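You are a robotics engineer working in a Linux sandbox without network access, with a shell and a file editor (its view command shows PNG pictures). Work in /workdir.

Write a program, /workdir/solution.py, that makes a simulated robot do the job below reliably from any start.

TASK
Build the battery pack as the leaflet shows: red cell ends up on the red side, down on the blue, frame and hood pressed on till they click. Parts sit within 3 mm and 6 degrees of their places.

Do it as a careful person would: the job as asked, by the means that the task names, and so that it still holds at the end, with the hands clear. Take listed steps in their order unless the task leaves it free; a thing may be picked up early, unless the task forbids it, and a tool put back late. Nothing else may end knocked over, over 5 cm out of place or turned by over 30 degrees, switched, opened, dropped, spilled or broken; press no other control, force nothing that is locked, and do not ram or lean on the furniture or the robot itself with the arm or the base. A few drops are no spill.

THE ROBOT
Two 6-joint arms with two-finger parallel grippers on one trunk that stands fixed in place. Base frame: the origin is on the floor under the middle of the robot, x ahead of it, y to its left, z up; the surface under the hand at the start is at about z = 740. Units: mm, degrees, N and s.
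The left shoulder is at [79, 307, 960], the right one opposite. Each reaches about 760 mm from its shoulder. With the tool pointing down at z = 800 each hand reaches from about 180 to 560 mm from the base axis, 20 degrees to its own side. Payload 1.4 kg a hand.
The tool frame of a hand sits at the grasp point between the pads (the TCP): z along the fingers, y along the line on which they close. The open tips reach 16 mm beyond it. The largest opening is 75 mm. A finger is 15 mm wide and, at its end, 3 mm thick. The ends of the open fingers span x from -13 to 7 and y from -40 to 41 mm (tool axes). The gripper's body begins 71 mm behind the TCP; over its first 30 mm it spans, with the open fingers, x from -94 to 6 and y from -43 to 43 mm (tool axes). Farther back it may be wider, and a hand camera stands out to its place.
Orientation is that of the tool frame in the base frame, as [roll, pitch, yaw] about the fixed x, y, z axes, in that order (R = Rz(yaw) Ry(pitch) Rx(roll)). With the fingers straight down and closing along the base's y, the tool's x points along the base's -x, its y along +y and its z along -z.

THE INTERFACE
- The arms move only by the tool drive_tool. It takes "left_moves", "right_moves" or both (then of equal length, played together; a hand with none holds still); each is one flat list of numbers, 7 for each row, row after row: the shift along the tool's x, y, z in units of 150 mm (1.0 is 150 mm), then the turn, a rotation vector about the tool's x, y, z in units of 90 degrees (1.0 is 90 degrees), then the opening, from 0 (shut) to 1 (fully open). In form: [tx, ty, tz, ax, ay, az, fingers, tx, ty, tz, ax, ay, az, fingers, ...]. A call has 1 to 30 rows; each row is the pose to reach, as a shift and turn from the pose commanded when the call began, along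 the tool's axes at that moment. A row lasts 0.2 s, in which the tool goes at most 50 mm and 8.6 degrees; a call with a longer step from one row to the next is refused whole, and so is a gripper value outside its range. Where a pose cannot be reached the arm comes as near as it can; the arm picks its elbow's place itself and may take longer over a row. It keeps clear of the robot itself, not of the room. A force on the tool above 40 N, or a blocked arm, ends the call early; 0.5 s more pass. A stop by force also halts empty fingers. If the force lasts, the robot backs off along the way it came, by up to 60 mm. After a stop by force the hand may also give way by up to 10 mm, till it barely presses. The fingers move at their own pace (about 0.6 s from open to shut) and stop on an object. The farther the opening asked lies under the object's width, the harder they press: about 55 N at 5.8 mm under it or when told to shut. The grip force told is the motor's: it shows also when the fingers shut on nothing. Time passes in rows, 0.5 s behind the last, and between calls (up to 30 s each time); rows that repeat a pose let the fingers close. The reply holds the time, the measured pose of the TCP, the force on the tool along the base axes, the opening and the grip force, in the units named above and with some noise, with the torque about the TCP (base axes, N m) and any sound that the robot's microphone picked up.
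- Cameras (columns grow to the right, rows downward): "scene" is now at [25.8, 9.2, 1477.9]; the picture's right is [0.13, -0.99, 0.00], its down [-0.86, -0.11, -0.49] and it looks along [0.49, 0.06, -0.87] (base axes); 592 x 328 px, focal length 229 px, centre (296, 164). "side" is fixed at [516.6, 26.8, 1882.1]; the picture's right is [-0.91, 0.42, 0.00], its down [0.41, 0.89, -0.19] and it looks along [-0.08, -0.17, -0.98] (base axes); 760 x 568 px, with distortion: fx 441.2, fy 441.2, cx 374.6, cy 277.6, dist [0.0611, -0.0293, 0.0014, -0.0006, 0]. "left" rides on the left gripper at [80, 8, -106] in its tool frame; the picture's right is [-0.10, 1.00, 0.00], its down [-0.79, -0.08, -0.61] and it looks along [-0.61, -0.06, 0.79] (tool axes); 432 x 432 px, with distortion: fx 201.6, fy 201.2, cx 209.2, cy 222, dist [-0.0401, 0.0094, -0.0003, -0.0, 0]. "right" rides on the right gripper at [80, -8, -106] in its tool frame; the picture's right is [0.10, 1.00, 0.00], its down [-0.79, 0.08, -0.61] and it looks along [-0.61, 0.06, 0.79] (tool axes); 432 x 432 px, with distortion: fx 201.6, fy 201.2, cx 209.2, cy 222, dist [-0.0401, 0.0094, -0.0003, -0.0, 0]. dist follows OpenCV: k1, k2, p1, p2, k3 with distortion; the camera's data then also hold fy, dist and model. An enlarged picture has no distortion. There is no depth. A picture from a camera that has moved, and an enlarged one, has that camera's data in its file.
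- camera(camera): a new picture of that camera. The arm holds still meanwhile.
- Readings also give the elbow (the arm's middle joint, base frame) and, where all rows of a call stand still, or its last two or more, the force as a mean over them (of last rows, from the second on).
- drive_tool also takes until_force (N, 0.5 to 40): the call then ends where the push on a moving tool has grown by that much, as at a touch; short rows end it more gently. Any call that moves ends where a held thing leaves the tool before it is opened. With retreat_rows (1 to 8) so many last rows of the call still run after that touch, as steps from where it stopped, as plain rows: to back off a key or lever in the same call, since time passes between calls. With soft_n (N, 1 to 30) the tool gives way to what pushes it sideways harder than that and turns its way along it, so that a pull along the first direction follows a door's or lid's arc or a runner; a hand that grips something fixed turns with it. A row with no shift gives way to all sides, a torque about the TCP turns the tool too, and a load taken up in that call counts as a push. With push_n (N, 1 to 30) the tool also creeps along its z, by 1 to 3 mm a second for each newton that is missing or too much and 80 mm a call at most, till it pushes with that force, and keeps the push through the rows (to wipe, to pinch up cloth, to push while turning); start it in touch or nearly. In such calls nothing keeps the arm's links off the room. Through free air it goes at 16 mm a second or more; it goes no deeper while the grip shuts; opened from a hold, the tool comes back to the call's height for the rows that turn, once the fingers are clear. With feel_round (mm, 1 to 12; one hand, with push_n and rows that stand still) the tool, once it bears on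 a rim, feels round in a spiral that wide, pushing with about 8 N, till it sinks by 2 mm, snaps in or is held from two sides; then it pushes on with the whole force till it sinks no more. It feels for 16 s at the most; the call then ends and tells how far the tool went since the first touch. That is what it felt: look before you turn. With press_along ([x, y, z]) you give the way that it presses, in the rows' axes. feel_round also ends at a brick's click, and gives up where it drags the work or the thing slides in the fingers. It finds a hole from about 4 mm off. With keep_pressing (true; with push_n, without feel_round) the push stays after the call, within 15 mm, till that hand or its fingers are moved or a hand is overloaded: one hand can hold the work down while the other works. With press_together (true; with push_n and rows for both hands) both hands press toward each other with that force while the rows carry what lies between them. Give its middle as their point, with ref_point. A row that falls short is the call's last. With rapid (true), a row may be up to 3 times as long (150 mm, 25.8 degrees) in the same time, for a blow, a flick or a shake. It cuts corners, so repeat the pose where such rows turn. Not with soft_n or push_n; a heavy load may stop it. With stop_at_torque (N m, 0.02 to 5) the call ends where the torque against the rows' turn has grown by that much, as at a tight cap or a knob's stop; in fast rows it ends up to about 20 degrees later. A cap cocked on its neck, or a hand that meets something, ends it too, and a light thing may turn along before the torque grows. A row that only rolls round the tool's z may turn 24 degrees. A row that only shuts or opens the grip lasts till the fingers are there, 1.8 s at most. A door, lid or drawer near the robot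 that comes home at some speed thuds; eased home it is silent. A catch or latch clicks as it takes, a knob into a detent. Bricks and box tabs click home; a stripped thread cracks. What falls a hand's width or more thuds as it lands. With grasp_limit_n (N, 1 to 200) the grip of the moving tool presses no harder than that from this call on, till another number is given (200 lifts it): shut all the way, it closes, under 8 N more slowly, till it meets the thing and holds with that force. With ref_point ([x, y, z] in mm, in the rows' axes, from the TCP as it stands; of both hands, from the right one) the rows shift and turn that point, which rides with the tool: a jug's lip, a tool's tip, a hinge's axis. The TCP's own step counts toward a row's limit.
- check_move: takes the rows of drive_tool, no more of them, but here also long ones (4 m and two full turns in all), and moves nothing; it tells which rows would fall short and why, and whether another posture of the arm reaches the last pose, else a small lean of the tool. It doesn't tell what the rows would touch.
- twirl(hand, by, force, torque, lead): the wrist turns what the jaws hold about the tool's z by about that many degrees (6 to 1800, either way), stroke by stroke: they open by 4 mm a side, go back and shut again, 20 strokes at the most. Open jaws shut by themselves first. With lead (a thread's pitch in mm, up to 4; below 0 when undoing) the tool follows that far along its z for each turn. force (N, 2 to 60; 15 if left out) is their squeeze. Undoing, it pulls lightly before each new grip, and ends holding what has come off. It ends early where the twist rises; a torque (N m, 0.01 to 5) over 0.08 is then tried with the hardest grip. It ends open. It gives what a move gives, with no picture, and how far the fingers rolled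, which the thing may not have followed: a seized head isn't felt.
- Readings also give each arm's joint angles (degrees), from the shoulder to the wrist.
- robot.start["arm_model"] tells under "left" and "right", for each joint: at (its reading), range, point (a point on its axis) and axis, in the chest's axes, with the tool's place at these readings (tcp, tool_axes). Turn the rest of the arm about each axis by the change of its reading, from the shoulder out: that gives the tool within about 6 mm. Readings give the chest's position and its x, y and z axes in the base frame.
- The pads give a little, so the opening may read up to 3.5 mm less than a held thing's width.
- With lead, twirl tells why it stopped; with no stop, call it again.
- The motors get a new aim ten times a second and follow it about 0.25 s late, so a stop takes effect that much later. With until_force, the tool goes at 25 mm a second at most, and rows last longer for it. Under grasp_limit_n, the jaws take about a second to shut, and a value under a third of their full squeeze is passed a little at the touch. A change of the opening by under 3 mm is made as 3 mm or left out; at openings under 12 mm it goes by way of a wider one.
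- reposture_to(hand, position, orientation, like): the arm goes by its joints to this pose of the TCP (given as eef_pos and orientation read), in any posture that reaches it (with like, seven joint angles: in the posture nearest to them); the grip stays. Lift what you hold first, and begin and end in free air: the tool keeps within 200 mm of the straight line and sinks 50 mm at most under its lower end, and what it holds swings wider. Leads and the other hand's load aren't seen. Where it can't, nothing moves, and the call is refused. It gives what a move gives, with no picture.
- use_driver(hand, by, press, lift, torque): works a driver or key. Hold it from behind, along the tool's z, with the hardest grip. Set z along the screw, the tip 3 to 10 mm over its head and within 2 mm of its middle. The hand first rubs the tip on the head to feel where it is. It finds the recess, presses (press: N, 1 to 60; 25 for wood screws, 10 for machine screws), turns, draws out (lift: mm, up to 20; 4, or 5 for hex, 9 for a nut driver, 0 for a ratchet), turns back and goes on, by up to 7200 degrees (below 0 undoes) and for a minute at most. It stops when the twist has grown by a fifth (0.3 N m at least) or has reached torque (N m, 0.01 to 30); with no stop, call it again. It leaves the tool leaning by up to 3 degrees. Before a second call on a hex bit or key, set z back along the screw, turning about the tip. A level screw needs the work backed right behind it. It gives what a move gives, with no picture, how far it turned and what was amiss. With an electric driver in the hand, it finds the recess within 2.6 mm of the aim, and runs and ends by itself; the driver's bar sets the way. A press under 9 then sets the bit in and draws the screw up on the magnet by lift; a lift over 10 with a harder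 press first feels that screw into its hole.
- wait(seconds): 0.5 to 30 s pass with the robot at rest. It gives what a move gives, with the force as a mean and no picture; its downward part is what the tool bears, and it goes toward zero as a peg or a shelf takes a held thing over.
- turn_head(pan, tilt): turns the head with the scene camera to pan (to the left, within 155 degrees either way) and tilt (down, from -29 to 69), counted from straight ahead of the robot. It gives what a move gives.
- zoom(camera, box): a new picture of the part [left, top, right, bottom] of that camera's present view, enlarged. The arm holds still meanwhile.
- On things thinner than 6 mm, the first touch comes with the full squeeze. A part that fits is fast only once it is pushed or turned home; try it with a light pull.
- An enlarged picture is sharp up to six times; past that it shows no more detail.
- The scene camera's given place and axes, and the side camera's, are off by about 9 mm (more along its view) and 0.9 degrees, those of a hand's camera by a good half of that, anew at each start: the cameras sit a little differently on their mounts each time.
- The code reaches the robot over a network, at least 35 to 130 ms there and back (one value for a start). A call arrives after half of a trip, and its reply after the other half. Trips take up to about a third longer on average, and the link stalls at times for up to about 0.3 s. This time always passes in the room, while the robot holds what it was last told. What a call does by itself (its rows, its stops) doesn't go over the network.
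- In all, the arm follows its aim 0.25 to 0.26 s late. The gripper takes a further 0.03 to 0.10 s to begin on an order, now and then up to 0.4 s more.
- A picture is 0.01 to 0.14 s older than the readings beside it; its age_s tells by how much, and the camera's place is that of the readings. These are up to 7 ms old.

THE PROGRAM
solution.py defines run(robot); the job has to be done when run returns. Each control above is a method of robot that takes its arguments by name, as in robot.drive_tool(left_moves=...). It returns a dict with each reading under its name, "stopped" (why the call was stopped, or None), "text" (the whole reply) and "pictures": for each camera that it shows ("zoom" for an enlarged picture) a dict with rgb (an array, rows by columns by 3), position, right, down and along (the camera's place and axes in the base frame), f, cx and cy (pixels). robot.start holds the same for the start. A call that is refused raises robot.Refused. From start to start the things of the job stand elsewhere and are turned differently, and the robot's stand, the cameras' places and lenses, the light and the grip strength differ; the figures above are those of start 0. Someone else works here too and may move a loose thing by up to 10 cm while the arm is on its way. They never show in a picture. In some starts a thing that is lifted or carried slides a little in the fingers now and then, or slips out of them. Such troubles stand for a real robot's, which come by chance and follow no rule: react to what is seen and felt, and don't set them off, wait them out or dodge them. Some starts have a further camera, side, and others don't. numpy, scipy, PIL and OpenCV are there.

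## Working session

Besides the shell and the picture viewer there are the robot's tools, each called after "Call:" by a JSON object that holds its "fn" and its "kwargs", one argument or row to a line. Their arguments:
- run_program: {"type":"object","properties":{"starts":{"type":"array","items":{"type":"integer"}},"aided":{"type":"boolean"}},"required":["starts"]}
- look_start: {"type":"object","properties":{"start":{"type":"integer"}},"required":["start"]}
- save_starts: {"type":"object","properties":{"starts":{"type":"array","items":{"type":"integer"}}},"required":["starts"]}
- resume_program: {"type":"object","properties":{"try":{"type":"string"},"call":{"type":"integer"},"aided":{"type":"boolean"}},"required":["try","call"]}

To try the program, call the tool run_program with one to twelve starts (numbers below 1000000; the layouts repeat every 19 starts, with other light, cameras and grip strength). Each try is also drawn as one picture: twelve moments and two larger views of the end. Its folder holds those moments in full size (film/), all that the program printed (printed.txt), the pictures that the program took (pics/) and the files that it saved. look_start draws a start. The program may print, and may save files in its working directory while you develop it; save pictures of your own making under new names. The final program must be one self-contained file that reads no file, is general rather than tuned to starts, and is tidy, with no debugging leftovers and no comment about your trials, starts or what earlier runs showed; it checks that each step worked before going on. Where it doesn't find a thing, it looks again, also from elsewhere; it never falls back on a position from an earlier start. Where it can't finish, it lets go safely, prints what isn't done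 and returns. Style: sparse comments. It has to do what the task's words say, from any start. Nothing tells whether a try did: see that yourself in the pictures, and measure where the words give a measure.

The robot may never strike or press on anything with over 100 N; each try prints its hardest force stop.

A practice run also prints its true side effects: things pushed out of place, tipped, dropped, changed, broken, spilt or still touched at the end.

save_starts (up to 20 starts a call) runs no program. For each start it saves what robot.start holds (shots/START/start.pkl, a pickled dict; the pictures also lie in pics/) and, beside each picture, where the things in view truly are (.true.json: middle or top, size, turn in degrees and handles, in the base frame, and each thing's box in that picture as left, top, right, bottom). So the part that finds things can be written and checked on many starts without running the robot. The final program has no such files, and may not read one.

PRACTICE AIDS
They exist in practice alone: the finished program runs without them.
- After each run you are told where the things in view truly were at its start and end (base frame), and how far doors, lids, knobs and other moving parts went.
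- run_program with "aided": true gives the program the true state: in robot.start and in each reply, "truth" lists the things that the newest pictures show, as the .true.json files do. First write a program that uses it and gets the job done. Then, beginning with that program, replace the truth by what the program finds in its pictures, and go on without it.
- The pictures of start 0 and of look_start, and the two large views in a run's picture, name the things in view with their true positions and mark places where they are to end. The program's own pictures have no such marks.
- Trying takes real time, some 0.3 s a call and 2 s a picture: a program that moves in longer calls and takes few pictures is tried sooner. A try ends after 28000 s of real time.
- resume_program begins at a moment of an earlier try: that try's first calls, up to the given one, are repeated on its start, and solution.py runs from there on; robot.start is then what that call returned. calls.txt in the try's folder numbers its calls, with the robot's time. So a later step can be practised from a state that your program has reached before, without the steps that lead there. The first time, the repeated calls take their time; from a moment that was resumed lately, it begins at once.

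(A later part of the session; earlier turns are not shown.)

```bash
cd /workdir; sed -n 1325,1720p solution.py
```

```text
            spare = (room - np.minimum(need - 1, 20)).min()
            if spare >= 0:
                return qs
            best = max(best, (spare, qs), key=lambda c: c[0])
        return best[1]


PLAY = np.array([.3, .5, .5, .6, .35, .3])  # degrees by which a joint trails its command
WEIGHTS = dict(plus=.68, minus=.68, frame=.3, red=.3, blue=.3, board=.2, hood=1.2)


class Trouble(Exception):
    """A step went wrong and has to be begun again."""


class Arm:
    """One arm. Its joints and its foot truly lie off from the readings by a bias that the pictures teach."""

    def __init__(self, robot, name):
        self.robot, self.name, self.side = robot, name, 1 if name == 'left' else -1
        self.origin = np.array([60, 300 * self.side, 960.])
        self.bias, self.trusted, self.lead = np.zeros(9), np.zeros(9), np.array([-PLAY, PLAY])
        self.held, self.hold, self.hop, self.gripped, self.clicks = None, None, None, 0, 0
        self.note(robot.start)
        self.aim, self.opening, self.unsure, self.seen_at, self.shunned = self.q, 75., True, self.q, []
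        self.lens = robot.start['pictures'][name]
        self.mount = inv(self.tcp) @ camera_pose(self.lens)
        self.hand, self.calibrated, self.parked = Hand(self.mount), False, False

    def note(self, reply):
        turn = Rotation.from_euler('xyz', reply[self.name + '_orientation'], degrees=True)
        self.q = ik(self.origin, pose(turn.as_matrix(), reply[self.name + '_eef_pos']))[0]
        self.width = reply[self.name + '_width']
        self.reply = reply

    @property
    def offset(self):
        return self.bias[:6]

    @property
    def foot(self):
        return self.origin + self.bias[6:]

    @property
    def tcp(self):
        return fk(self.foot, self.q + self.offset)

    def azimuth(self, point):
        return np.arctan2(point[1] - self.foot[1], point[0] - self.foot[0]) / DEG

    def reach(self, T):
        q, room = ik(self.foot, T)
        read = q - self.offset
        bend = np.maximum(read[..., 2] - 13.76, 0) * DEG
        return q, np.minimum(np.minimum(room, 516 * (1 - np.cos(bend / 2)) + 3),
                             2 * np.minimum(read - JOINT_LOW, JOINT_HIGH - read).min(-1))

    def is_stretched(self, T):
        return ik(self.foot, T)[0][..., 2] <= 40

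    def jump(self, q):
        """Go by the joints, which also settles where the arm is commanded to be."""
        T = fk(self.origin, q)
        angles = Rotation.from_matrix(T[:3, :3]).as_euler('xyz', degrees=True)
        self.note(self.robot.reposture_to(hand=self.name, position=T[:3, 3].tolist(), orientation=angles.tolist(),
                                          like=list(self.reply[self.name + '_joint angles'])))
        self.aim, self.unsure = q, False

    def drive(self, aims, opening=None):
        """Command these joint angles, one row each."""
        self.opening = self.opening if opening is None else float(np.clip(opening, 0, 75))
        pending, calls, last = list(aims)[::-1], [], self.aim
        while pending:
            step = untwist(inv(fk(0, last)) @ fk(0, pending[-1]))
            if norm(step[:3]) > 47 or norm(step[3:]) > 7.6:
                pending.append((last + pending[-1]) / 2)
                continue
            if not calls or len(calls[-1]) == 30 or norm(calls[-1][-1][1][3:]) > 82:
                calls.append([])
                back = inv(fk(0, last))
            last = pending.pop()
            calls[-1].append((last, untwist(back @ fk(0, last))))
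        for rows in calls:
            moves = [np.r_[move / ((150,) * 3 + (90,) * 3), self.opening / 75] for _, move in rows]
            self.note(self.robot.drive_tool(**{self.name + '_moves': np.concatenate(moves).tolist()}))
            self.aim, self.parked = rows[-1][0], False
            self.clicks += bool(re.search('heard:.*(snap|click)', self.reply['text']))
            if self.reply['stopped'] or re.search('out of reach|leant', self.reply['text']):
                self.aim, self.unsure = self.q, True
                raise Trouble('the %s arm %s' % (self.name, 'was stopped' if self.reply['stopped'] else 'fell short'))

    def give(self, force, point, q=None):
        """How far the command must lie beyond the joints for the tool's point to push with that force."""
        return jacobian(self.q + self.offset if q is None else q, point)[:3].T @ force / STIFFNESS

    def follow(self, qs, opening=None, free=True, press=0):
        """Move through these true postures, leading each joint by its play, and bear down with so many newtons."""
        sag = self.give((0, 0, -press), PAD[1], qs[-1])
        if self.held:
            sag = self.give((0, 0, WEIGHTS[self.held.kind]), apply(inv(self.hold), self.held.middle), qs[-1])
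        qs = np.array(qs) - self.offset
        still = np.abs(qs - self.q).max(0) < .05
        lead, last, aims = np.clip(self.aim - self.q - sag, *self.lead), self.q, []
        lead[2:4] = self.lead[:, 2:4].mean(0)
        for q in qs:
            moving = (np.abs(q - last) > .004) & ~still
            lead = np.where(moving, np.where(q > last, self.lead[1], self.lead[0]), lead)
            aims.append(np.where(still, self.q, q) + lead + sag)
            last = q
        before = self.q
        self.drive(aims + aims[-1:], opening)
        lag = self.aim - self.q - sag
        self.unsure |= free and bool((np.abs(lag - lead)[~still] > 1.3).any())
        if free and not self.unsure:
            for way, known in zip((-1, 1), self.lead):
                sure = (lead == known) & ~still
                known[sure] += ((lag - known) * np.where(np.abs(self.q - before) < .1, .7, .3))[sure]
                known[:] = way * np.clip(way * known, -.3, 1.5)

    def glide(self, T, pace=8, **how):
        """Straight to T, gently at both ends; pace is in mm or twice degrees for a row."""
        start = self.tcp
        step = untwist(inv(start) @ T)
        t = np.linspace(0, 1, 4 + int(1.5 * max(norm(step[:3]), 2 * norm(step[3:])) / pace))[1:]
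        qs, room = ik(self.foot, np.array([start @ twist(step * k) for k in t * t * (3 - 2 * t)]))
        if room.min() < -3:
            raise Trouble('a pose is out of the reach of the %s arm' % self.name)
        self.follow(qs, **how)

    def rise(self, up):
        """Straight up or, at full stretch, up and toward the shoulder."""
        inward = (self.foot - self.tcp[:3, 3]) * (1, 1, 0)
        for back in (0, .3, .6, 1.2):
            T = shift(*(inward * back / norm(inward) + (0, 0, 1)) * up) @ self.tcp
            if self.reach(T)[1] > min(self.reach(self.tcp)[1] - .5, 2):
                return self.glide(T, 5.5, free=False)

    def sweep(self, qs, opening=None):
        """Along a planned path, gently at both ends."""
        qs = np.r_[[self.q + self.offset], qs]
        Ts = np.array([fk(0, q) for q in qs])
        far = np.maximum(norm(np.diff(Ts[:, :3, 3], axis=0)), 5 * np.abs(np.diff(qs, axis=0)).max(1))
        far = np.r_[0, np.cumsum(far)]
        t = np.linspace(0, 1, 5 + int(far[-1] / (18 if self.held else 24)))[1:]
        at = far[-1] * t * t * (3 - 2 * t)
        self.follow(np.array([np.interp(at, far, joint) for joint in qs.T]).T, opening)

    def nudge(self, T, point, height, turn):
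        """Bring a point of the tool to its place in T with as few joints as the leeway in height and turn allows."""
        q = self.q + self.offset
        now, goal = self.tcp @ shift(*point), T @ shift(*point)
        wanted = np.r_[goal[:3, 3] - now[:3, 3], now[:3, :3] @ untwist(inv(now) @ goal)[3:]]
        leeway = np.array([.25, .25, height, turn, turn, turn])
        J = jacobian(q, point) / leeway[:, None]
        for joints in ([4, 5], [2, 4, 5], [1, 2, 4, 5], [1, 2, 3, 4, 5], [0, 1, 2, 4, 5], [0, 1, 2, 3, 4, 5]):
            step = np.zeros(6)
            step[joints] = np.linalg.lstsq(J[:, joints], wanted / leeway, rcond=1e-4)[0]
            if np.abs(J @ step - wanted / leeway).max() < 1:
                break
        if np.abs(step).max() > 4:
            return self.glide(T, 4)
        self.follow([q + step * k for k in (.1, .4, .8, 1)])

    def downhill(self, point):
        """Shift of a point of the tool for each mm that the shoulder alone lowers it, and the degrees that takes."""
        way = jacobian(self.q + self.offset, point)[:3, 1]
        return way / -way[2], 1 / -way[2]

    def sink(self, point, depth):
        """Lower a point with the shoulder alone, as the wrist sticks and jumps."""
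        step = np.eye(6)[1] * self.downhill(point)[1] * depth
        self.follow([self.q + self.offset + step * k for k in np.linspace(0, 1, 6)[1:]], free=False)

    def push(self, force, point):
        """Press down with a point of the tool, beyond the joints' play, and ease off again."""
        per_newton = self.give((.08 * (force > 8), 0, -1), point)
        play = np.where(per_newton > 0, self.lead[1], self.lead[0]) * np.minimum(np.abs(per_newton) / .15, 1)
        ramp = np.r_[force * np.array([.1, .3, .55, .8, 1, 1, 1, 1]), np.minimum(force, (force * .6, force * .3, 1))]
        self.drive([self.q + play + per_newton * f for f in ramp])
        self.drive([self.q] * 2)

    def set_fingers(self, opening):
        self.drive([self.aim] * 4, opening)

    def enlarged(self, box):
        return self.robot.zoom(camera=self.name, box=[float(v) for v in box])['pictures']['zoom']

    def zoom(self, box):
        view = View(self.enlarged(box))
        view.cam = self.tcp @ self.mount
        return view

    def wide_view(self):
        size = min(self.lens['rgb'].shape[:2]) - 12
        steps = np.linspace(6, size - 144, 3)
        tiles = [self.enlarged((x, y, x + 150, y + 150)) for x in steps for y in steps]
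        view = View(stitch(self.enlarged((6, 6, size + 6, size + 6)), tiles))
        view.cam = self.tcp @ self.mount
        return view

    def pixels(self, points):
        X = apply(inv(self.tcp @ self.mount), points)
        return X[:, :2] / np.maximum(X[:, 2:], 20) * self.lens['f'] + (self.lens['cx'], self.lens['cy'])

    def has_in_view(self, thing):
        uv = self.pixels(apply(thing.T, thing.shape.corners()))
        return ((uv > 0) & (uv < self.lens['rgb'].shape[1::-1])).all(1).mean() > .7

    def look(self, points):
        """An enlarged picture that holds these points of the room."""
        uv, size = self.pixels(points), np.array(self.lens['rgb'].shape[1::-1])
        lo, hi = np.clip(uv.min(0), 0, size), np.clip(uv.max(0), 0, size)
        side = np.clip((hi - lo).max() + 8, 76, size.min() - 60)
        corner = np.clip((lo + hi - side) / 2, 0, size - side)
        return self.zoom(np.r_[corner, corner + side])

    def find_mount(self):
        """Where the camera truly sits, from how it sees the fingers."""
        self.set_fingers(55)
        centre = np.array([self.lens['cx'], self.lens['cy']])
        view = self.zoom(np.r_[centre - (75, 55), centre + (75, 95)])
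        shape, T = finger_outline(self.width), inv(self.mount)
        guess = slide(view, shape, [shift(0, 0, z) @ T for z in range(-18, 19, 3)], 70)
        T, quality, _ = refine(view, shape, guess, (6, 6, 6, .5, .5, .5), reach=(8, 5, 3, 3), prior=T)
        if quality > .55:
            self.mount, self.calibrated = inv(T), True
            self.hand = Hand(self.mount)
        return self.calibrated


PARK = np.array([85, -10, 80, 75, 0, 0.])
# What the filter estimates: each arm's bias, the places of the base and of a loose thing, and the seat of a part in the fingers.
BIAS, BASE, LOOSE, HOLD = np.arange(18).reshape(2, 9), np.arange(18, 21), np.arange(21, 24), np.arange(24, 30)


def bias_doubt():
    """Covariance of an arm's bias. Hand down in front of the shoulder, the readings are right to some millimetres."""
    spread = np.diag([.7, 1.2, 1.2, 3.5, 2, 3, 4, 4, 2.5])
    spread[6:] -= jacobian(np.array([0, 25, 75, 80, 0, 0.]))[:3] @ spread[:6]
    return spread @ spread.T


def tipping(pivot, axis, angle):
    """Covariance of a pose that may be tipped by about that angle about an axis through the pivot."""
    way = np.r_[np.cross(pivot, axis) * DEG, axis] * angle
    return np.outer(way, way)


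class Workplace(Planner):
    """Keeps the planner's knowledge up to date from the cameras."""

    def __init__(self, robot):
        super().__init__()
        self.robot, self.arms = robot, [Arm(robot, 'left'), Arm(robot, 'right')]
        self.todo, self.seating, self.refuted, self.setbacks = list(SEATS), None, [], 0
        self.pairs, self.sighted, self.bench_map = {}, False, None
        self.doubt = block_diag(bias_doubt(), bias_doubt(), np.diag(np.r_[20, 20, 2, np.zeros(9)] ** 2))

    def other(self, arm):
        return self.arms[arm is self.arms[0]]

    def travel(self, arm, goal, opening=None):
        self.park(self.other(arm))
        self.move(arm, goal, opening)

    def beside(self, arm, plan, *args):
        """Plan for one arm with the other one's hand in the way."""
        other = self.other(arm)
        self.hands = [] if other.parked else [Thing('hand', other.tcp, gripper_shape(other.width, True))]
        self.hands += [Thing(other.held.kind, other.tcp @ inv(other.hold))] if other.held else []
        result, self.hands = plan(arm, *args), []
        return result

    def move(self, arm, goal, opening=None):
        for _ in range(2):
            if arm.unsure:
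                arm.jump(arm.q)
            path = self.beside(arm, self.path, goal)
            if path is None:
                raise Trouble('there is no clear way for the %s arm' % arm.name)
            arm.sweep(path, opening)
            if not arm.unsure:
                return

    def park(self, arm):
        if not arm.parked:
            q = PARK * (arm.side, 1, 1, 1, 1, 1)
            if self.base:
                self.move(arm, fk(arm.foot, q))
            else:
                arm.jump(q)
            arm.parked = True

    def head_view(self, pan, tilt):
        self.robot.turn_head(pan=pan, tilt=tilt)
        full = self.robot.camera(camera='scene')['pictures']['scene']
        view = View(full)
        uv = view.pixel(apply(inv(view.cam), grid((160, 870), (-660, 730), (TABLE, TABLE + 75))))
        lo, hi, size = np.maximum(uv.min(0), 0), np.minimum(uv.max(0), view.size), view.size * view.f / 800
        count = np.ceil((hi - lo - 6) / (size - 6)).astype(int)
        corners = grid(*(np.linspace(lo[i], hi[i] - size[i], count[i]) for i in (0, 1)), 0)[:, :2]
        tiles = [self.robot.zoom(camera='scene', box=np.r_[c, c + size].tolist())['pictures']['zoom'] for c in corners]
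        return View(stitch(full, tiles))

    def survey(self):
        """Find the base and all parts that are not yet in the pack."""
        for arm in self.arms:
            self.park(arm)
            self.distrust(arm)
        kinds, best = [kind for kind, _ in self.todo] + ['holder'], []
        for pan, tilt in ((0, 55), (20, 62), (-20, 48)):
            survey = Survey(self.head_view(pan, tilt))
            if not self.base:
                self.base = survey.find_base()
                if not self.base:
                    continue
                self.walls, self.bench_map = survey.walls, survey.bench
                self.bench = cv2.convexHull(survey.xy[survey.bench].astype(np.float32))
            back = self.base.rough @ inv(self.base.T)
            pack = [Thing(t.kind, back @ t.T, t.shape) for t in [self.base] + self.placed]
            best = max(best, survey.find_parts(kinds, pack, self.refuted, kinds[0] if self.setbacks else None), key=len)
            if len(best) >= len(kinds) - bool(self.seating):
                break
        self.loose = best
        self.share_cells()
        if self.base:
            self.align()

    def share_cells(self):
        """The cells are all alike: one that lies, or stands the wrong way up, goes to the row that lacks one."""
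        lacking, spare = [kind for kind, _ in self.todo if kind in CELLS], []
        for cell in [t for t in self.loose if t.kind in CELLS]:
            if cell.kind in lacking and lean(cell.T) < 45:
                lacking.remove(cell.kind)
            else:
                spare.append(cell)
        for cell, kind in zip(spare, lacking):
            if cell.kind != kind:
                self.loose[self.loose.index(cell)] = cell.reversed()

    def missing(self, kind):
        """Whether the bench shows fewer parts of this sort than the pack still needs."""
        return sum(family(t.kind) == family(kind) for t in self.loose) < sum(family(k) == family(kind) for k, _ in self.todo)

    def search_by_hand(self, kind):
        """Look over the bench with the hand cameras for a part that the head camera does not show."""
        self.refuted = []
        for arm in self.arms:
            for azimuth in (-40 * arm.side, 10 * arm.side):
                if self.missing(kind):
                    self.travel(arm, pose(tool(azimuth, 0), arm.origin + rz(azimuth) @ (350, 0, -10)), 75)
                    survey = Survey(arm.wide_view(), self.bench_map)
                    for thing in survey.find_parts([kind], [self.base] + self.placed + self.loose + self.walls, (), kind, 1.45):
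                        thing.rough = None
                        self.loose.append(thing)
                    self.share_cells()

    def align(self):
        """Correct what the head camera saw by what the hand cameras have seen since."""
        self.pairs['base'] = (self.base.rough[:2, 3], self.base.T[:2, 3])
        head, hand = np.moveaxis(list(self.pairs.values()), 1, 0)

        def kernel(a, b):
            return 25 ** 2 + (a - head[0]) @ (b - head[0]).T * .02 ** 2
        weights = np.linalg.solve(kernel(head, head) + 9 * np.eye(len(head)), hand - head)
        for thing in self.loose + self.walls:
            if thing.rough is not None:
                thing.T = shift(*(kernel(thing.rough[None, :2, 3], head) @ weights)[0], 0) @ thing.rough

    def occluders(self, arm, view, thing):
        eye, far = inv(view.cam), norm(thing.centre - view.cam[:3, 3]) + 80
        out = [(t.shape, eye @ t.T) for t in [self.base] + self.placed + self.loose
               if t is not thing and norm(t.centre - view.cam[:3, 3]) < far]
        return out + [(gripper_shape(each.width, each is not arm), eye @ each.tcp) for each in self.arms
                      if each is arm or not each.parked]

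    @staticmethod
    def frame_points(things, margin):
        corners = np.vstack([apply(t.T, t.shape.corners() * ((.65, .7, 1) if t.kind == 'base' else 1)) for t in things])
        return (corners[:, None] + margin * np.r_[np.eye(3), -np.eye(3)]).reshape(-1, 3)

    def find(self, arm, view, thing, doubt, choices):
        """Fit a thing that lies within doubt mm of a pose in one of these lists; gives its pose in the camera's frame."""
        others, eye = self.occluders(arm, view, thing), inv(view.cam)
        view, middle = view.tinted() if thing.kind == 'hood' else view, apply(eye, thing.centre)
        way, pixels, fits = middle / norm(middle), view.f / norm(middle), []
        spread = np.r_[[max(doubt, 3)] * 3, [2.5 if doubt > 5 or thing is arm.held else 1.5] * 3]

        def best_with(T, reach):
            """Fits are weighed by their number of edges, lest a pose win that hides most of them."""
            fit = refine(view, thing.shape, T, spread, others, reach)
            fits.append(((fit[1] - .42) * (len(visible(view, thing.shape, fit[0], others)[0]) if fit[1] > .42 else 1), fit))
            return max(fits, key=lambda c: c[0])[1]
        for poses in choices:
            poses = [eye @ T for T in poses]
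            if doubt > 5:
```

```bash
cd /workdir; sed -n 1720,2030p solution.py
```

```text
            if doubt > 5:
                rolls = (0, -3, 3) if doubt > 15 else (0,)
                poses = [shift(*way * d) @ twist(np.r_[0, 0, 0, way * roll]) @ T for T in poses for roll in rolls
                         for d in np.linspace(-doubt, doubt, 5 if doubt > 15 else 3) * .7]
            best = best_with(slide(view, thing.shape, poses, doubt * pixels, others), (9, 6, 4, 3) if doubt > 5 else (6, 4, 3))
            if best[1] > .66:
                return best
        for step in np.r_[np.eye(3), -np.eye(3)] * 7 if doubt > 5 else ():
            best = best_with(best[0] @ shift(*step), (6, 4, 3))
        return best

    def holder(self, thing):
        return next((arm for arm in self.arms if arm.held is thing), None)

    def swung(self, thing):
        """Lists of poses to try for a thing: as it is known, then turned ever farther about the fingers or on the bench."""
        arm = self.holder(thing)
        pivot = apply(arm.tcp, (0, 0, 11)) if arm else thing.centre

        def turned(axis, angles):
            return [shift(*pivot) @ twist(np.r_[0, 0, 0, axis * a]) @ shift(*-pivot) @ thing.T for a in angles]
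        choices = [[thing.T]] + ([[arm.tcp @ inv(arm.hop.grip)]] if arm else [])
        if thing.kind != 'base' and (thing.kind not in CELLS or not arm and lean(thing.T) > 30):
            choices += [turned(thing.T[:3, 2] if arm else np.eye(3)[2], (a, -a)) for a in (6, 12, 18, 24)]
        if arm:
            choices += [turned(arm.tcp[:3, 1], (a, -a)) for a in (7, 14, 22, 30)]
        return choices

    def find_handle(self, arm, hood):
        """From afar the hood's two ends look alike: turn it about if the handle shows at the other one."""
        view = arm.look(self.frame_points([hood], 25))
        seen = self.find(arm, view, hood, 18, self.swung(hood))[0]
        turn = shift(0, 0, 41.5) @ twist(np.r_[0, 0, 0, 180 * hood.T[2, :3]]) @ shift(0, 0, -41.5)
        others = self.occluders(arm, view, hood)
        shown = [refine(view, HANDLE, T, (2, 2, 2, .3, .3, .3), others + [(hood.shape, T)], (5, 3))[1] or .52
                 for T in (seen, seen @ turn)]
        if shown[1] > shown[0] + .08:
            hood.T = hood.T @ turn
            hood.rough = None if hood.rough is None else hood.rough @ turn

    def carry_on(self):
        for arm in self.arms:
            if arm.held:
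                arm.held.T = arm.tcp @ inv(arm.hold)

    def observe(self, arm, things, doubt):
        """Take a picture of these things, which lie within doubt mm of their known places; tells which were seen."""
        self.carry_on()
        view = arm.look(self.frame_points(things, max(doubt, 4)))
        self.carry_on()
        return [self.locate(arm, view, thing, doubt if thing is things[0] else min(doubt, 6)) for thing in things]

    def locate(self, arm, view, thing, doubt):
        seen, quality, information = self.find(arm, view, thing, doubt, self.swung(thing)[:None if doubt > 5 else 1])
        rough = thing.rough
        lenient = self.setbacks > 3 and not self.holder(thing)
        if quality < (.6 if thing.kind in CELLS else .42 if thing.kind == 'hood' else .5) - .05 * lenient:
            return False
        if thing.kind in BARS and rough is not None:  # from afar, the stud may have been seen at the wrong end
            turned = refine(view, thing.shape, seen @ pose(rz(180)), np.full(6, 2.), self.occluders(arm, view, thing))
            if turned[1] > quality + .03:
                return False
        place, sharp, tipped = view.cam @ seen, quality > .66, askew(thing.kind, thing.T)
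        if (sharp or tipped) and thing in self.loose and not self.holder(thing):
            propped = tipped or apply(place, thing.middle)[2] - thing.centre[2] > 9 or lean(place @ inv(thing.T)) > 10
            if propped or not self.learn(arm, thing, seen, information, 25):
                thing.T, thing.rough = place, None
                return True
        elif not self.learn(arm, thing, seen, information):
            if not (sharp and thing is self.base and doubt > 5):
                return False
            self.distrust(arm, bias_doubt())
            if not self.learn(arm, thing, seen, information):
                return False
        view.cam = arm.tcp @ arm.mount
        self.carry_on()
        if thing is self.base and quality > .62:
            arm.trusted, self.sighted = arm.bias, True
        if thing is not self.base and rough is not None:
            if norm(thing.T[:2, 3] - rough[:2, 3] - self.base.T[:2, 3] + self.base.rough[:2, 3]) < 25:
                self.pairs[len(self.pairs)] = (rough[:2, 3], thing.T[:2, 3])
            thing.rough = None
        self.align()
        return True

    def distrust(self, arm, more=0):
        """Fall back on the bias that the last good look at the base gave."""
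        slots = BIAS[self.arms.index(arm)]
        self.doubt[np.ix_(slots, slots)] += np.diag(arm.bias - arm.trusted) ** 2 + more
        arm.bias = arm.trusted

    def forget(self, slots, spread):
        self.doubt[slots], self.doubt[:, slots] = 0, 0
        self.doubt[slots, slots] = np.square(spread)

    @staticmethod
    def edge_on(thing, eye):
        """Seen nearly edge on, a flat part may seem tipped about its near edge; gives the covariance of that."""
        x, _, z = thing.shape.boxes[0][1]
        return tipping((x * np.sign(eye[0]), 0, z), (0, 1, 0), 7 * ramp((eye[2] - z) / norm(eye[:2]), .5, .25))

    @staticmethod
    def wobble(thing):
        """Covariance of how a loose thing rests; a cell may lean in the holder, and a bar on its side may seem rolled."""
        pivot, angle = ((0, 0, 62), 2.5) if thing.kind in CELLS and lean(thing.T) < 30 else (thing.middle, .5)
        up, roll = np.r_[thing.T[2, :3], 0, 0, 0], tipping(pivot, (0, 1, 0), 4 * (thing.kind in BARS and lean(thing.T) > 60))
        return sum(tipping(pivot, axis, angle) for axis in thing.T[:2, :3]) + np.outer(up, up) * .5 ** 2 + roll

    def learn(self, arm, thing, seen, information, gate=60):
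        """Kalman step from the pose of a thing in the arm's camera."""
        holder = self.holder(thing)
        self.forget(LOOSE, (50, 50, 30))
        for each, joints in zip(self.arms, BIAS[:, :6]):
            moved, each.seen_at = np.abs(each.q - each.seen_at), each.q
            self.doubt[joints, joints] += .03 ** 2
            if moved.max() > .03:
                self.doubt[joints, joints] += (.05 + np.minimum(moved, .5) * (.3, .1, .1, .15, .2, .2)) ** 2
                self.doubt[joints, joints] += min(.005 * norm(moved), .35) ** 2
                self.doubt[HOLD, HOLD] += np.square([.3, .15, .3, .5, .8, .5]) * bool(each.held)

        def tcp(each, x):
            more = x[BIAS[self.arms.index(each)]]
            return fk(each.foot + more[6:], each.q + each.offset + more[:6])

        def slid(T, x):
            return pose(rz(x[2]), T[:3, 3] + (x[0], x[1], 0)) @ pose(T[:3, :3])

        def hold(x):
            return holder.hold @ shift(0, 0, 11) @ twist(x[HOLD]) @ shift(0, 0, -11)

        def miss(x):
            place = tcp(holder, x) @ inv(hold(x)) if holder else slid(thing.T, x[BASE if thing is self.base else LOOSE])
            return untwist(inv(place) @ tcp(arm, x) @ arm.mount @ seen)
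        unit = np.eye(len(self.doubt))
        error = miss(unit[0] * 0)
        J = np.array([miss(step) - error for step in unit * .01]).T * 100
        ray = np.r_[inv(seen)[:3, 3] - thing.middle, 0, 0, 0]
        noise = np.linalg.inv(information) + np.diag([.15, .15, .15, .2, .2, .2]) ** 2 + np.outer(ray, ray) * .005 ** 2
        if holder is arm and thing.kind in FLAT:
            noise += self.edge_on(thing, inv(seen)[:3, 3])
        elif holder is arm and thing.kind == 'hood':
            noise += np.diag([1, .3, 3, .5, .5, 2.5]) ** 2  # its walls' inner edges show through
        elif not holder and thing is not self.base:
            noise += self.wobble(thing)
        S = np.linalg.inv(J @ self.doubt @ J.T + noise)
        if holder and error @ S @ error > 25:
            self.forget(HOLD, (8, 1, 8, 1.5, 15, 1.5) if thing.kind == 'hood' else (8, 2, 8, 8, 15, 8))
            S = np.linalg.inv(J @ self.doubt @ J.T + noise)
        if error @ S @ error > gate:
            return False
        gain = self.doubt @ J.T @ S
        x, keep = -gain @ error, unit - gain @ J
        self.doubt = keep @ self.doubt @ keep.T + gain @ noise @ gain.T
        if thing is not self.base and not holder:
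            thing.T = slid(thing.T, x[LOOSE])
        if holder:
            holder.hold = hold(x)
        for each, slots in zip(self.arms, BIAS):
            each.bias = each.bias + x[slots]
        before, self.base.T = self.base.T, slid(self.base.T, x[BASE])
        for part in self.placed:
            part.T = self.base.T @ inv(before) @ part.T
        return True

    def calibrate(self, arm):
        """Find the camera's mount from the fingers, then the joint offsets from views of the base."""
        for x, y, z in ((290, 310, 190), (270, 200, 200), (300, 380, 210)):
            if not arm.calibrated:
                self.travel(arm, pose(tool(0, -12), (x, y * arm.side, TABLE + z)), 55)
                arm.find_mount()
        seen = 0
        for how in ((0, 15, 0), (-25, 30, 25), (25, 30, -25), (0, 35, 0), (10, 5, 0)):
            T = self.overlook(arm, self.base.centre, *how)
            if seen < 3 and T is not None:
                self.travel(arm, T)
                seen += self.observe(arm, [self.base], 20 if seen else 45)[0]
        if not arm.calibrated:
            raise Trouble('the %s camera does not see its fingers' % arm.name)


WITHIN = dict(plus=1.1, minus=1.1, frame=.9, red=.7, blue=.7, board=.9, hood=.8)
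# Where the fingertips press on a part: height over its underside, and their opening.
PRESSES = dict(plus=(70, 6), minus=(70, 6), frame=(12, 23), red=(8, 70), blue=(8, 70), board=(18.8, 3), hood=(83, 60))
SNAPPING = ('frame', 'hood')
PATIENCE = 18


class Job(Workplace):
    def __init__(self, robot):
        super().__init__(robot)
        self.heard, self.misses, self.strokes, self.lifted = 0, 0, 0, False

    def servo(self, arm, goal, point, look, within, height, turn, tries=4):
        """Look and correct till the tool's point stands within so many mm of its place in goal()."""
        error = np.zeros(3)
        for attempt in range(tries + 1):
            look()
            before, error = error, apply(goal(), point()) - apply(arm.tcp, point())
            twisted = norm(untwist(inv(arm.tcp) @ goal())[3:])
            if norm(error[:2]) < within * (1 + .1 * attempt) and abs(error[2]) < 1.3 * height and twisted < 1.7 * turn:
                return
            if attempt >= 2 and norm(error) > 8 and error @ before > 32:
                raise Trouble('something is in the way of the %s hand' % arm.name)
            if attempt < tries:
                arm.nudge(goal(), point(), height, turn)

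    def check_hold(self, arm):
        if not any(self.observe(arm, [arm.held], doubt)[0] for doubt in (6, 16)) and arm.hop.final:
            raise Trouble('the %s does not sit in the fingers' % NAMES[arm.held.kind])

    def gone(self, thing):
        if thing.rough is not None:
            self.refuted.append(Thing(thing.kind, thing.rough))
            self.refuted += [self.refuted[-1].reversed()] if thing.kind in CELLS else []
        return Trouble('the %s is not where it was' % NAMES[thing.kind])

    def inspect(self, first, thing):
        """Look at a thing on the bench from some way off, with whichever arm can."""
        for arm in (first, self.other(first)):
            T = self.overlook(arm, thing.centre)
            if T is not None:
                self.travel(arm, T, 75)
                if thing.kind == 'hood':
                    self.find_handle(arm, thing)
                if not self.observe(arm, [thing], 18)[0]:
                    raise self.gone(thing)
                return

    def take(self, thing, hop):
        arm = hop.arm
        turn = inv(thing.T) @ hop.source
        inspected = thing.kind == 'hood' and thing.rough is None

        def goal(up, out=1):
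            return shift(0, 0, up) @ thing.T @ turn @ shift(*hop.entry * out) @ hop.grip

        def look(doubt=3):
            if not any(self.observe(arm, [thing], within)[0] for within in (doubt, 2 * doubt + 3)):
                if not inspected or doubt > 9 and arm.has_in_view(thing):
                    raise self.gone(thing)
        self.travel(arm, goal(LIFT), hop.gap)
        look(12 if inspected else 18)
        for up in (LIFT, 22, 0) if hop.entry.any() else (22,):
            arm.glide(goal(up), 6)
            self.servo(arm, lambda: goal(up), lambda: PAD[1], look, *((4, 6, 3) if up == LIFT else (2, 3, 1.5)))
        arm.hop = hop
        arm.glide(goal(0, 0), 4)
        self.servo(arm, lambda: goal(0, 0), lambda: PAD[1], lambda: self.observe(arm, [thing], 3),
                   1.4, .7 if thing.kind == 'frame' else 1.3, 1.2)
        thing.T = hop.source = thing.T @ turn
        arm.hold = inv(thing.T) @ arm.tcp
        arm.set_fingers(0)
        if not -min(4, hop.width * .45) < arm.width - hop.width + 1 < 4 + 2 * hop.tow:
            raise Trouble('the fingers missed the %s' % NAMES[thing.kind])
        arm.held, arm.hold, arm.gripped = thing, drooped(arm.hold) if hop.tow else inv(thing.T) @ arm.tcp, arm.width
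        self.forget(HOLD, (2, 2, 2, 2, 3, 2))
        self.lifted = True
        arm.rise(LIFT)
        if not hop.tow:
            self.check_hold(arm)

    def stroke(self, thing, arm, T, way):
        """Move a part that no grip can take with a stroke of the shut fingers."""
        T = inv(thing.T) @ T

        def goal(up):
            return shift(0, 0, up) @ thing.T @ T
        self.travel(arm, goal(40), 0)
        room = arm.reach(goal(0))[1]
        if not self.observe(arm, [thing], 18)[0] and thing.kind in FLAT and self.misses < 4:
            self.misses += 1
            raise self.gone(thing)
        self.misses = 0
        if arm.reach(goal(0))[1] < min(room - 2.5, 9):
            return  # at full stretch the arm sways: the stroke has to be planned anew
        for up in (16, 3):
            arm.glide(goal(up), 4)
            self.servo(arm, lambda: goal(up), lambda: PAD[1], lambda: self.observe(arm, [thing], 3), 1.5, 2, 1.5)
        for share in (0, 1):
            arm.glide(shift(*way * share) @ goal(0), 3, free=False, press=1.5)
        arm.rise(40)
        self.survey()

    def watch(self, arm, height):
        """Bring the arm to where its camera sees the top of the pack; gives the arm, or None."""
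        T = self.beside(arm, self.vantage, apply(self.base.T, (0, 0, height)))
        if T is None:
            return None
        if norm(T[:3, 3] - arm.tcp[:3, 3]) > 40:
            self.move(arm, T, 75)
        return arm if self.observe(arm, [self.base], 14)[0] else None

    def look_at_pack(self, arm, watcher, doubt=3):
        base, held = self.observe(arm, [self.base, arm.held], doubt) if arm.held.kind != 'hood' else (False, False)
        if not held:
            self.check_hold(arm)
        if watcher:
            watched, held = self.observe(watcher, [self.base, arm.held], doubt)
            if watched and not (held or arm.held.kind in CELLS or self.observe(watcher, [arm.held], 16)[0]):
                raise Trouble('the %s does not sit in the fingers' % NAMES[arm.held.kind])
            base = base or watched
        if not base:
            if doubt > 14:
                raise Trouble('the base is not seen')
            self.look_at_pack(arm, watcher, 20)

    def let_go(self, arm, opening):
        hop, arm.held, arm.hop = arm.hop, None, None
        arm.set_fingers(opening)
        if hop.entry.any():
            arm.glide(arm.tcp @ shift(*hop.grip[:3, :3].T @ hop.entry), 4, free=False)
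```

```bash
cd /workdir; sed -n 2030,2339p solution.py
```

```text
            arm.glide(arm.tcp @ shift(*hop.grip[:3, :3].T @ hop.entry), 4, free=False)
        arm.rise(30)

    def set_down(self, arm, target):
        thing = arm.held
        if arm.hop.tow:
            return self.end_tow(arm, target)
        self.travel(arm, shift(0, 0, LIFT) @ target @ arm.hold)
        if arm.hold is not arm.hop.grip:
            self.observe(arm, [thing], 8)
        arm.glide(shift(0, 0, 8) @ target @ arm.hold, 6)
        arm.glide(shift(0, 0, -3) @ target @ arm.hold, 2, free=False)
        arm.push(1, inv(arm.hold)[:3, 3])
        self.carry_on()
        thing.T = shift(*(thing.T - target)[:2, 3], 0) @ target
        self.let_go(arm, arm.hop.gap)
        if thing.kind != 'hood':
            self.observe(arm, [thing], 10)

    def end_tow(self, arm, target):
        """The hood hangs askew: ease the grip when its low edge touches, and lay it down."""
        T = target @ arm.hop.grip
        low = apply(T @ inv(arm.hold), grid(*arm.held.shape.boxes[-1].T))[:, 2].min()
        self.travel(arm, shift(0, 0, LIFT) @ T)
        arm.glide(shift(0, 0, np.clip(TABLE - low - 4, 0, 30)) @ T, 4, free=False)
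        arm.held.T, arm.held = target, None
        arm.set_fingers(arm.width + 6)
        arm.glide(T, 3, free=False)
        self.let_go(arm, arm.hop.gap)

    def engaged(self, arm):
        """Whether the held part has entered the pack's guides. Drawn out again, it might lift the base with it."""
        (_, mouth, release), seat = HEIGHTS[arm.held.kind], self.todo[0][1]
        place = (inv(self.base.T) @ arm.tcp @ inv(arm.hold))[:3, 3]
        return place[2] < mouth - min((mouth - release) * .45, 14) and norm(place[:2] - seat[:2, 3]) < 8

    def release(self, arm):
        self.loose.remove(arm.held)
        self.placed.append(arm.held)
        self.let_go(arm, arm.width + 8)

    def insert(self, thing, hop, seat):
        arm, (hover, mouth, release) = hop.arm, HEIGHTS[thing.kind]
        within_pack = inv(self.base.T) @ hop.target
        cell = thing.kind in CELLS
        aside = np.array([np.sign(seat[0, 3]) * 2.5 * cell, 0])

        def goal(z, off):
            return self.base.T @ shift(*off, z - release) @ within_pack @ arm.hold

        def point():
            return inv(arm.hold)[:3, 3]

        def height():
            return apply(inv(self.base.T) @ arm.tcp, point())[2]

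        def poised(off):
            return shift(*arm.downhill(point())[0] * -np.clip(height() - mouth, 2.5, 4.5)) @ goal(mouth, off)

        def look(doubt=3):
            self.look_at_pack(arm, watcher, doubt)

        def is_in():
            look()
            return self.engaged(arm)
        drift = arm.bias - arm.trusted
        if norm(jacobian(arm.reach(goal(hover, aside))[0])[:3] @ drift[:6] + drift[6:]) > 10:
            self.distrust(arm)
        self.travel(arm, goal(hover, aside))
        self.seating, self.heard = thing, self.clicks()
        watcher = None if cell else self.watch(self.other(arm), mouth)
        look(14)
        last = goal(release, (0, 0))[None]
        if arm.reach(last)[1][0] < 2 or self.clearance(arm, last, np.array([arm.width + 4]), thing, False)[0] < -2.5:
            raise Trouble('the %s has shifted too far in the fingers' % NAMES[thing.kind])
        for z in (hover - 3, mouth + 11) if hover - mouth > 20 else ():
            arm.glide(goal(z, aside), 5, free=z > mouth + 11)
            self.servo(arm, lambda: goal(z, aside), point, look, 1.8, 2.5, .8, 0 if cell and z < hover - 3 else 3)
        for off in ((0, 0), (0, 0), (.7, 0), (-.7, 0), (0, .7), (0, -.7)):
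            arm.glide(poised(off), 3)
            self.servo(arm, lambda: poised(off), point, look, WITHIN[thing.kind], 1.2, .6, 7)
            arm.sink(point(), height() - mouth + 3)
            if mouth - release > 10:
                arm.glide(goal(release, off), 3, free=False)
            for force in (1, 2.5):
                if height() > release + 2:
                    arm.push(force, point())
            if is_in():
                self.release(arm)
                return self.settle(arm if cell or not watcher else watcher)
            arm.glide(goal(mouth + 7, off), 4, free=False)
            watcher = watcher or self.watch(self.other(arm), mouth + 30)
            look(6)
        raise Trouble('the %s does not go in' % NAMES[thing.kind])

    def misfit(self, arm, thing, seat):
        """Pose of a part against its seat, or None if it is not seen there."""
        thing.T, most = self.base.T @ seat, HEIGHTS[thing.kind][1] - seat[2, 3] + 2
        view = arm.look(self.frame_points([self.base, thing], 8))
        self.locate(arm, view, self.base, 5)
        seen, quality, _ = self.find(arm, view, thing, 2.5, [[shift(0, 0, z) @ thing.T for z in np.arange(0, most, 2.5)]])
        error = untwist(inv(thing.T) @ view.cam @ seen)
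        least = .55 if thing.kind in CELLS else .47 if thing.kind == 'hood' else .5
        return error if quality > least and norm(error[:2]) < 6.5 and norm(error[3:]) < 6 else None

    def lies_askew(self, arm, thing, seat):
        """Look for a part on top of the pack, off its seat."""
        middle, proud = shift(*thing.middle), HEIGHTS[thing.kind][1] - seat[2, 3]
        choices = [[self.base.T @ shift(0, 0, z) @ seat @ middle @ pose(rz(yaw) @ tipped) @ inv(middle)]
                   for tipped in (rx(0), rx(12), rx(-12), ry(15), ry(-15)) for z in np.arange(proud, 0, -30)
                   for yaw in ((0,) if thing.kind in CELLS else (0, 12, -12, 24, -24, 36, -36))]
        thing.T = choices[0][0]
        view = arm.look(self.frame_points([self.base, thing], 20))
        seen, quality, _ = self.find(arm, view, thing, 24, choices)
        thing.T, thing.rough = view.cam @ seen, None
        core = apply(thing.T, (0, 0, 81 if thing.kind == 'hood' else 4))
        apart = all(t.shape.distance(apply(inv(t.T), core)) > -1.5 for t in [self.base] + self.placed if t is not thing)
        return apart and quality > (.52 if thing.kind == 'hood' else .6)

    def press(self, thing, proud, forces):
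        """Press on a part with the fingertips, with these forces in turn till it clicks; gives the arm that did it."""
        top, width = PRESSES[thing.kind]
        yaw = np.arctan2(self.base.T[1, 0], self.base.T[0, 0]) / DEG
        swings = range(-60, 61, 10) if thing.kind in CELLS else (0,) if thing.kind in BARS else (-10, 0, 10)
        cost, arm, T = self.fingertips(thing, apply(thing.T, (0, 0, top + proud)), yaw + np.array(swings), width)
        if np.isinf(cost):
            raise Trouble('no hand reaches the %s to press it' % NAMES[thing.kind])
        T = inv(self.base.T) @ T

        def goal(up):
            return self.base.T @ shift(0, 0, up) @ T

        def look(doubt=3):
            self.observe(arm, [self.base], doubt)
        thing.T = shift(0, 0, proud) @ thing.T
        self.travel(arm, goal(25), width)
        look(8)
        arm.glide(goal(6), 4)
        self.servo(arm, lambda: goal(6), lambda: PAD[1], look, 2, 2.5, 1.5, 3)
        arm.glide(goal(0), 3, free=False)
        for force in forces:
            if self.clicks() == self.heard:
                try:
                    arm.push(force, PAD[1])
                except Trouble:
                    break
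        arm.rise(27)
        return arm

    def clicks(self):
        return sum(arm.clicks for arm in self.arms)

    def settle(self, eye):
        """Press the part that was let go over the pack home where it needs that, and see that it sits."""
        thing, seat = self.seating, self.todo[0][1]
        for attempt in range(5):
            error = self.misfit(eye, thing, seat)
            if error is None:
                break
            snapped = self.clicks() > self.heard or attempt > 2 and error[2] < .8
            if -3 < error[2] < 1.8 and (snapped or thing.kind not in SNAPPING):
                if thing.kind in CELLS or thing.kind == 'frame':
                    self.base.shape = self.base.shape.joined(thing.shape, seat[:3, 3])
                    self.placed.remove(thing)
                self.seating = None
                self.todo.pop(0)
                return
            if attempt == 4:
                break
            forces = (2, 18, 25) if attempt == 0 else (2, 25 + 3.5 * attempt)
            eye = self.press(thing, max(error[2], 0), forces if thing.kind in SNAPPING and error[2] < 6 else (3 + 2 * attempt,))
            if thing.kind not in CELLS:
                eye = self.watch(self.other(eye), HEIGHTS[thing.kind][1]) or self.watch(eye, HEIGHTS[thing.kind][1]) or eye
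        raise Trouble('the %s does not sit in its place' % NAMES[thing.kind])

    def choose(self, kind, seat):
        """The part to fetch next and its first carry."""
        if not any(t.kind == kind for t in self.loose):
            self.search_by_hand(kind)
        things = [t for t in self.loose if t.kind == kind]
        if not things:
            raise Trouble('the %s is not seen' % NAMES[kind])
        for depth, self.daring in ((0, 0), (2, 0), (2, 3.5)):
            hops = [(t, self.plan(t, seat, depth)) for t in things]
            hops = [(t, hop) for t, hop in hops if hop]
            if hops:
                return min(hops, key=lambda c: c[1].cost + 1.5 * c[1].arm.parked)
        return things[0], None

    def choose_stroke(self, thing, hop):
        """The stroke that a part needs before it can be taken, or None."""
        stroke, height = None, underside(thing.kind, thing.T) - TABLE
        if thing.kind in FLAT and lean(thing.T) < 15 and height < 6 and self.strokes < 5:
            stroke = self.raking(thing) if not hop or hop.arm.is_stretched(hop.source @ hop.grip) else None
        elif thing.kind == 'hood' and not hop and lean(thing.T) > 45 and abs(thing.T[2, 0]) < .8:
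            stroke = self.toppling(thing)
        stuck = (not hop or self.misses > 3) and height < 30 and (thing.kind not in CELLS or lean(thing.T) > 45)
        return stroke or stuck and self.shoving(thing) or None

    def step(self):
        """One carry toward the next seat."""
        kind, seat = self.todo[0]
        thing, hop = self.choose(kind, seat)
        if thing.rough is not None and (kind == 'hood' or not hop):
            self.inspect(hop.arm if hop else self.arms[int(thing.T[1, 3] < 0)], thing)
            thing, hop = self.choose(kind, seat)
        stroke = self.choose_stroke(thing, hop)
        self.strokes = self.strokes + 1 if stroke else 0
        if stroke:
            return self.stroke(thing, *stroke)
        if not hop:
            raise Trouble('no grip reaches the %s' % NAMES[kind])
        self.misses += 1
        self.take(thing, hop)
        self.misses = 0
        if hop.final:
            self.insert(thing, hop, seat)
        else:
            self.set_down(hop.arm, hop.target)
            if kind == 'hood':
                self.survey()

    def withdraw(self):
        """Lift the hands clear, put down what they hold, and park them."""
        for arm in self.arms:
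            if arm.held and arm.width < .5 * arm.gripped:
                self.loose.remove(arm.held)
                self.placed += [arm.held] if self.seating else []
                arm.held = None
            if arm.held and self.seating and self.engaged(arm):
                self.release(arm)
            elif arm.hop and not arm.held:
                self.let_go(arm, arm.hop.gap)
            elif self.base and not arm.parked and arm.tcp[2, 3] < TABLE + 190:
                arm.rise(35)
        for arm in sorted(self.arms, key=lambda each: not each.held):
            if arm.held:
                self.seating = None
                self.set_down(arm, self.way_down(arm))
            self.park(arm)

    def regroup(self):
        """From any state: hands out of the way, and a fresh look at everything."""
        self.withdraw()
        self.survey()
        if not self.base:
            raise Trouble('the base is not seen')
        for arm in self.arms:
            if not (arm.calibrated and self.sighted):
                self.calibrate(arm)
        if not self.sighted:
            raise Trouble('the hand cameras do not see the base')
        (kind, seat), released = self.todo[0], self.seating in self.placed
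        self.placed, self.seating = [t for t in self.placed if t is not self.seating], None
        # From afar, a hood on the pack seems to lie behind it, and the pack's red side looks like a bar that leans on it.
        doubtful = [t for t in self.loose if released and t.kind == kind and (kind == 'hood' or askew(kind, t.T))]
        self.loose = [t for t in self.loose if t not in doubtful]
        if not ((doubtful or self.lifted and self.missing(kind)) and self.search_pack(kind, seat)):
            self.loose += doubtful

    def search_pack(self, kind, seat):
        """Whether a part that the bench does not show is in its seat, or lies on the pack and has to be taken up again."""
        thing = self.seating = Thing(kind, self.base.T @ seat)
        self.placed.append(thing)
        for eye in sorted(self.arms, key=lambda arm: -arm.side * self.base.T[1, 3]):
            if self.watch(eye, HEIGHTS[kind][1]):
                error = self.misfit(eye, thing, seat)
                if error is not None and (error[2] < 4 or kind in CELLS or self.setbacks < 2):
                    self.settle(eye)
                    return True
                if self.lies_askew(eye, thing, seat):
                    self.loose.append(thing)
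                    break
            thing.T = self.base.T @ seat
            self.park(eye)
        self.placed.remove(thing)
        self.seating = None
        return thing in self.loose

    def build(self):
        lost, moves = True, 0
        while self.todo and moves < PATIENCE:
            left = len(self.todo)
            try:
                if lost:
                    self.regroup()
                lost = False
                if len(self.todo) == left:
                    self.step()
            except Exception as trouble:
                print('Setback:', trouble)
                lost, self.setbacks = True, self.setbacks + 1
                for arm in self.arms:
                    arm.shunned += [] if arm.parked else [arm.tcp]
            moves += 1
            if len(self.todo) < left:
                moves, self.setbacks, self.refuted, self.lifted = 0, 0, [], False
                for arm in self.arms:
                    arm.shunned = []
        for _ in range(3):
            try:
                self.withdraw()
                break
            except Exception as trouble:
                print('Setback:', trouble)
        print('Not done: ' + ', '.join(NAMES[kind] for kind, _ in self.todo) if self.todo else 'The pack is built.')


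def run(robot):
    Job(robot).build()
```

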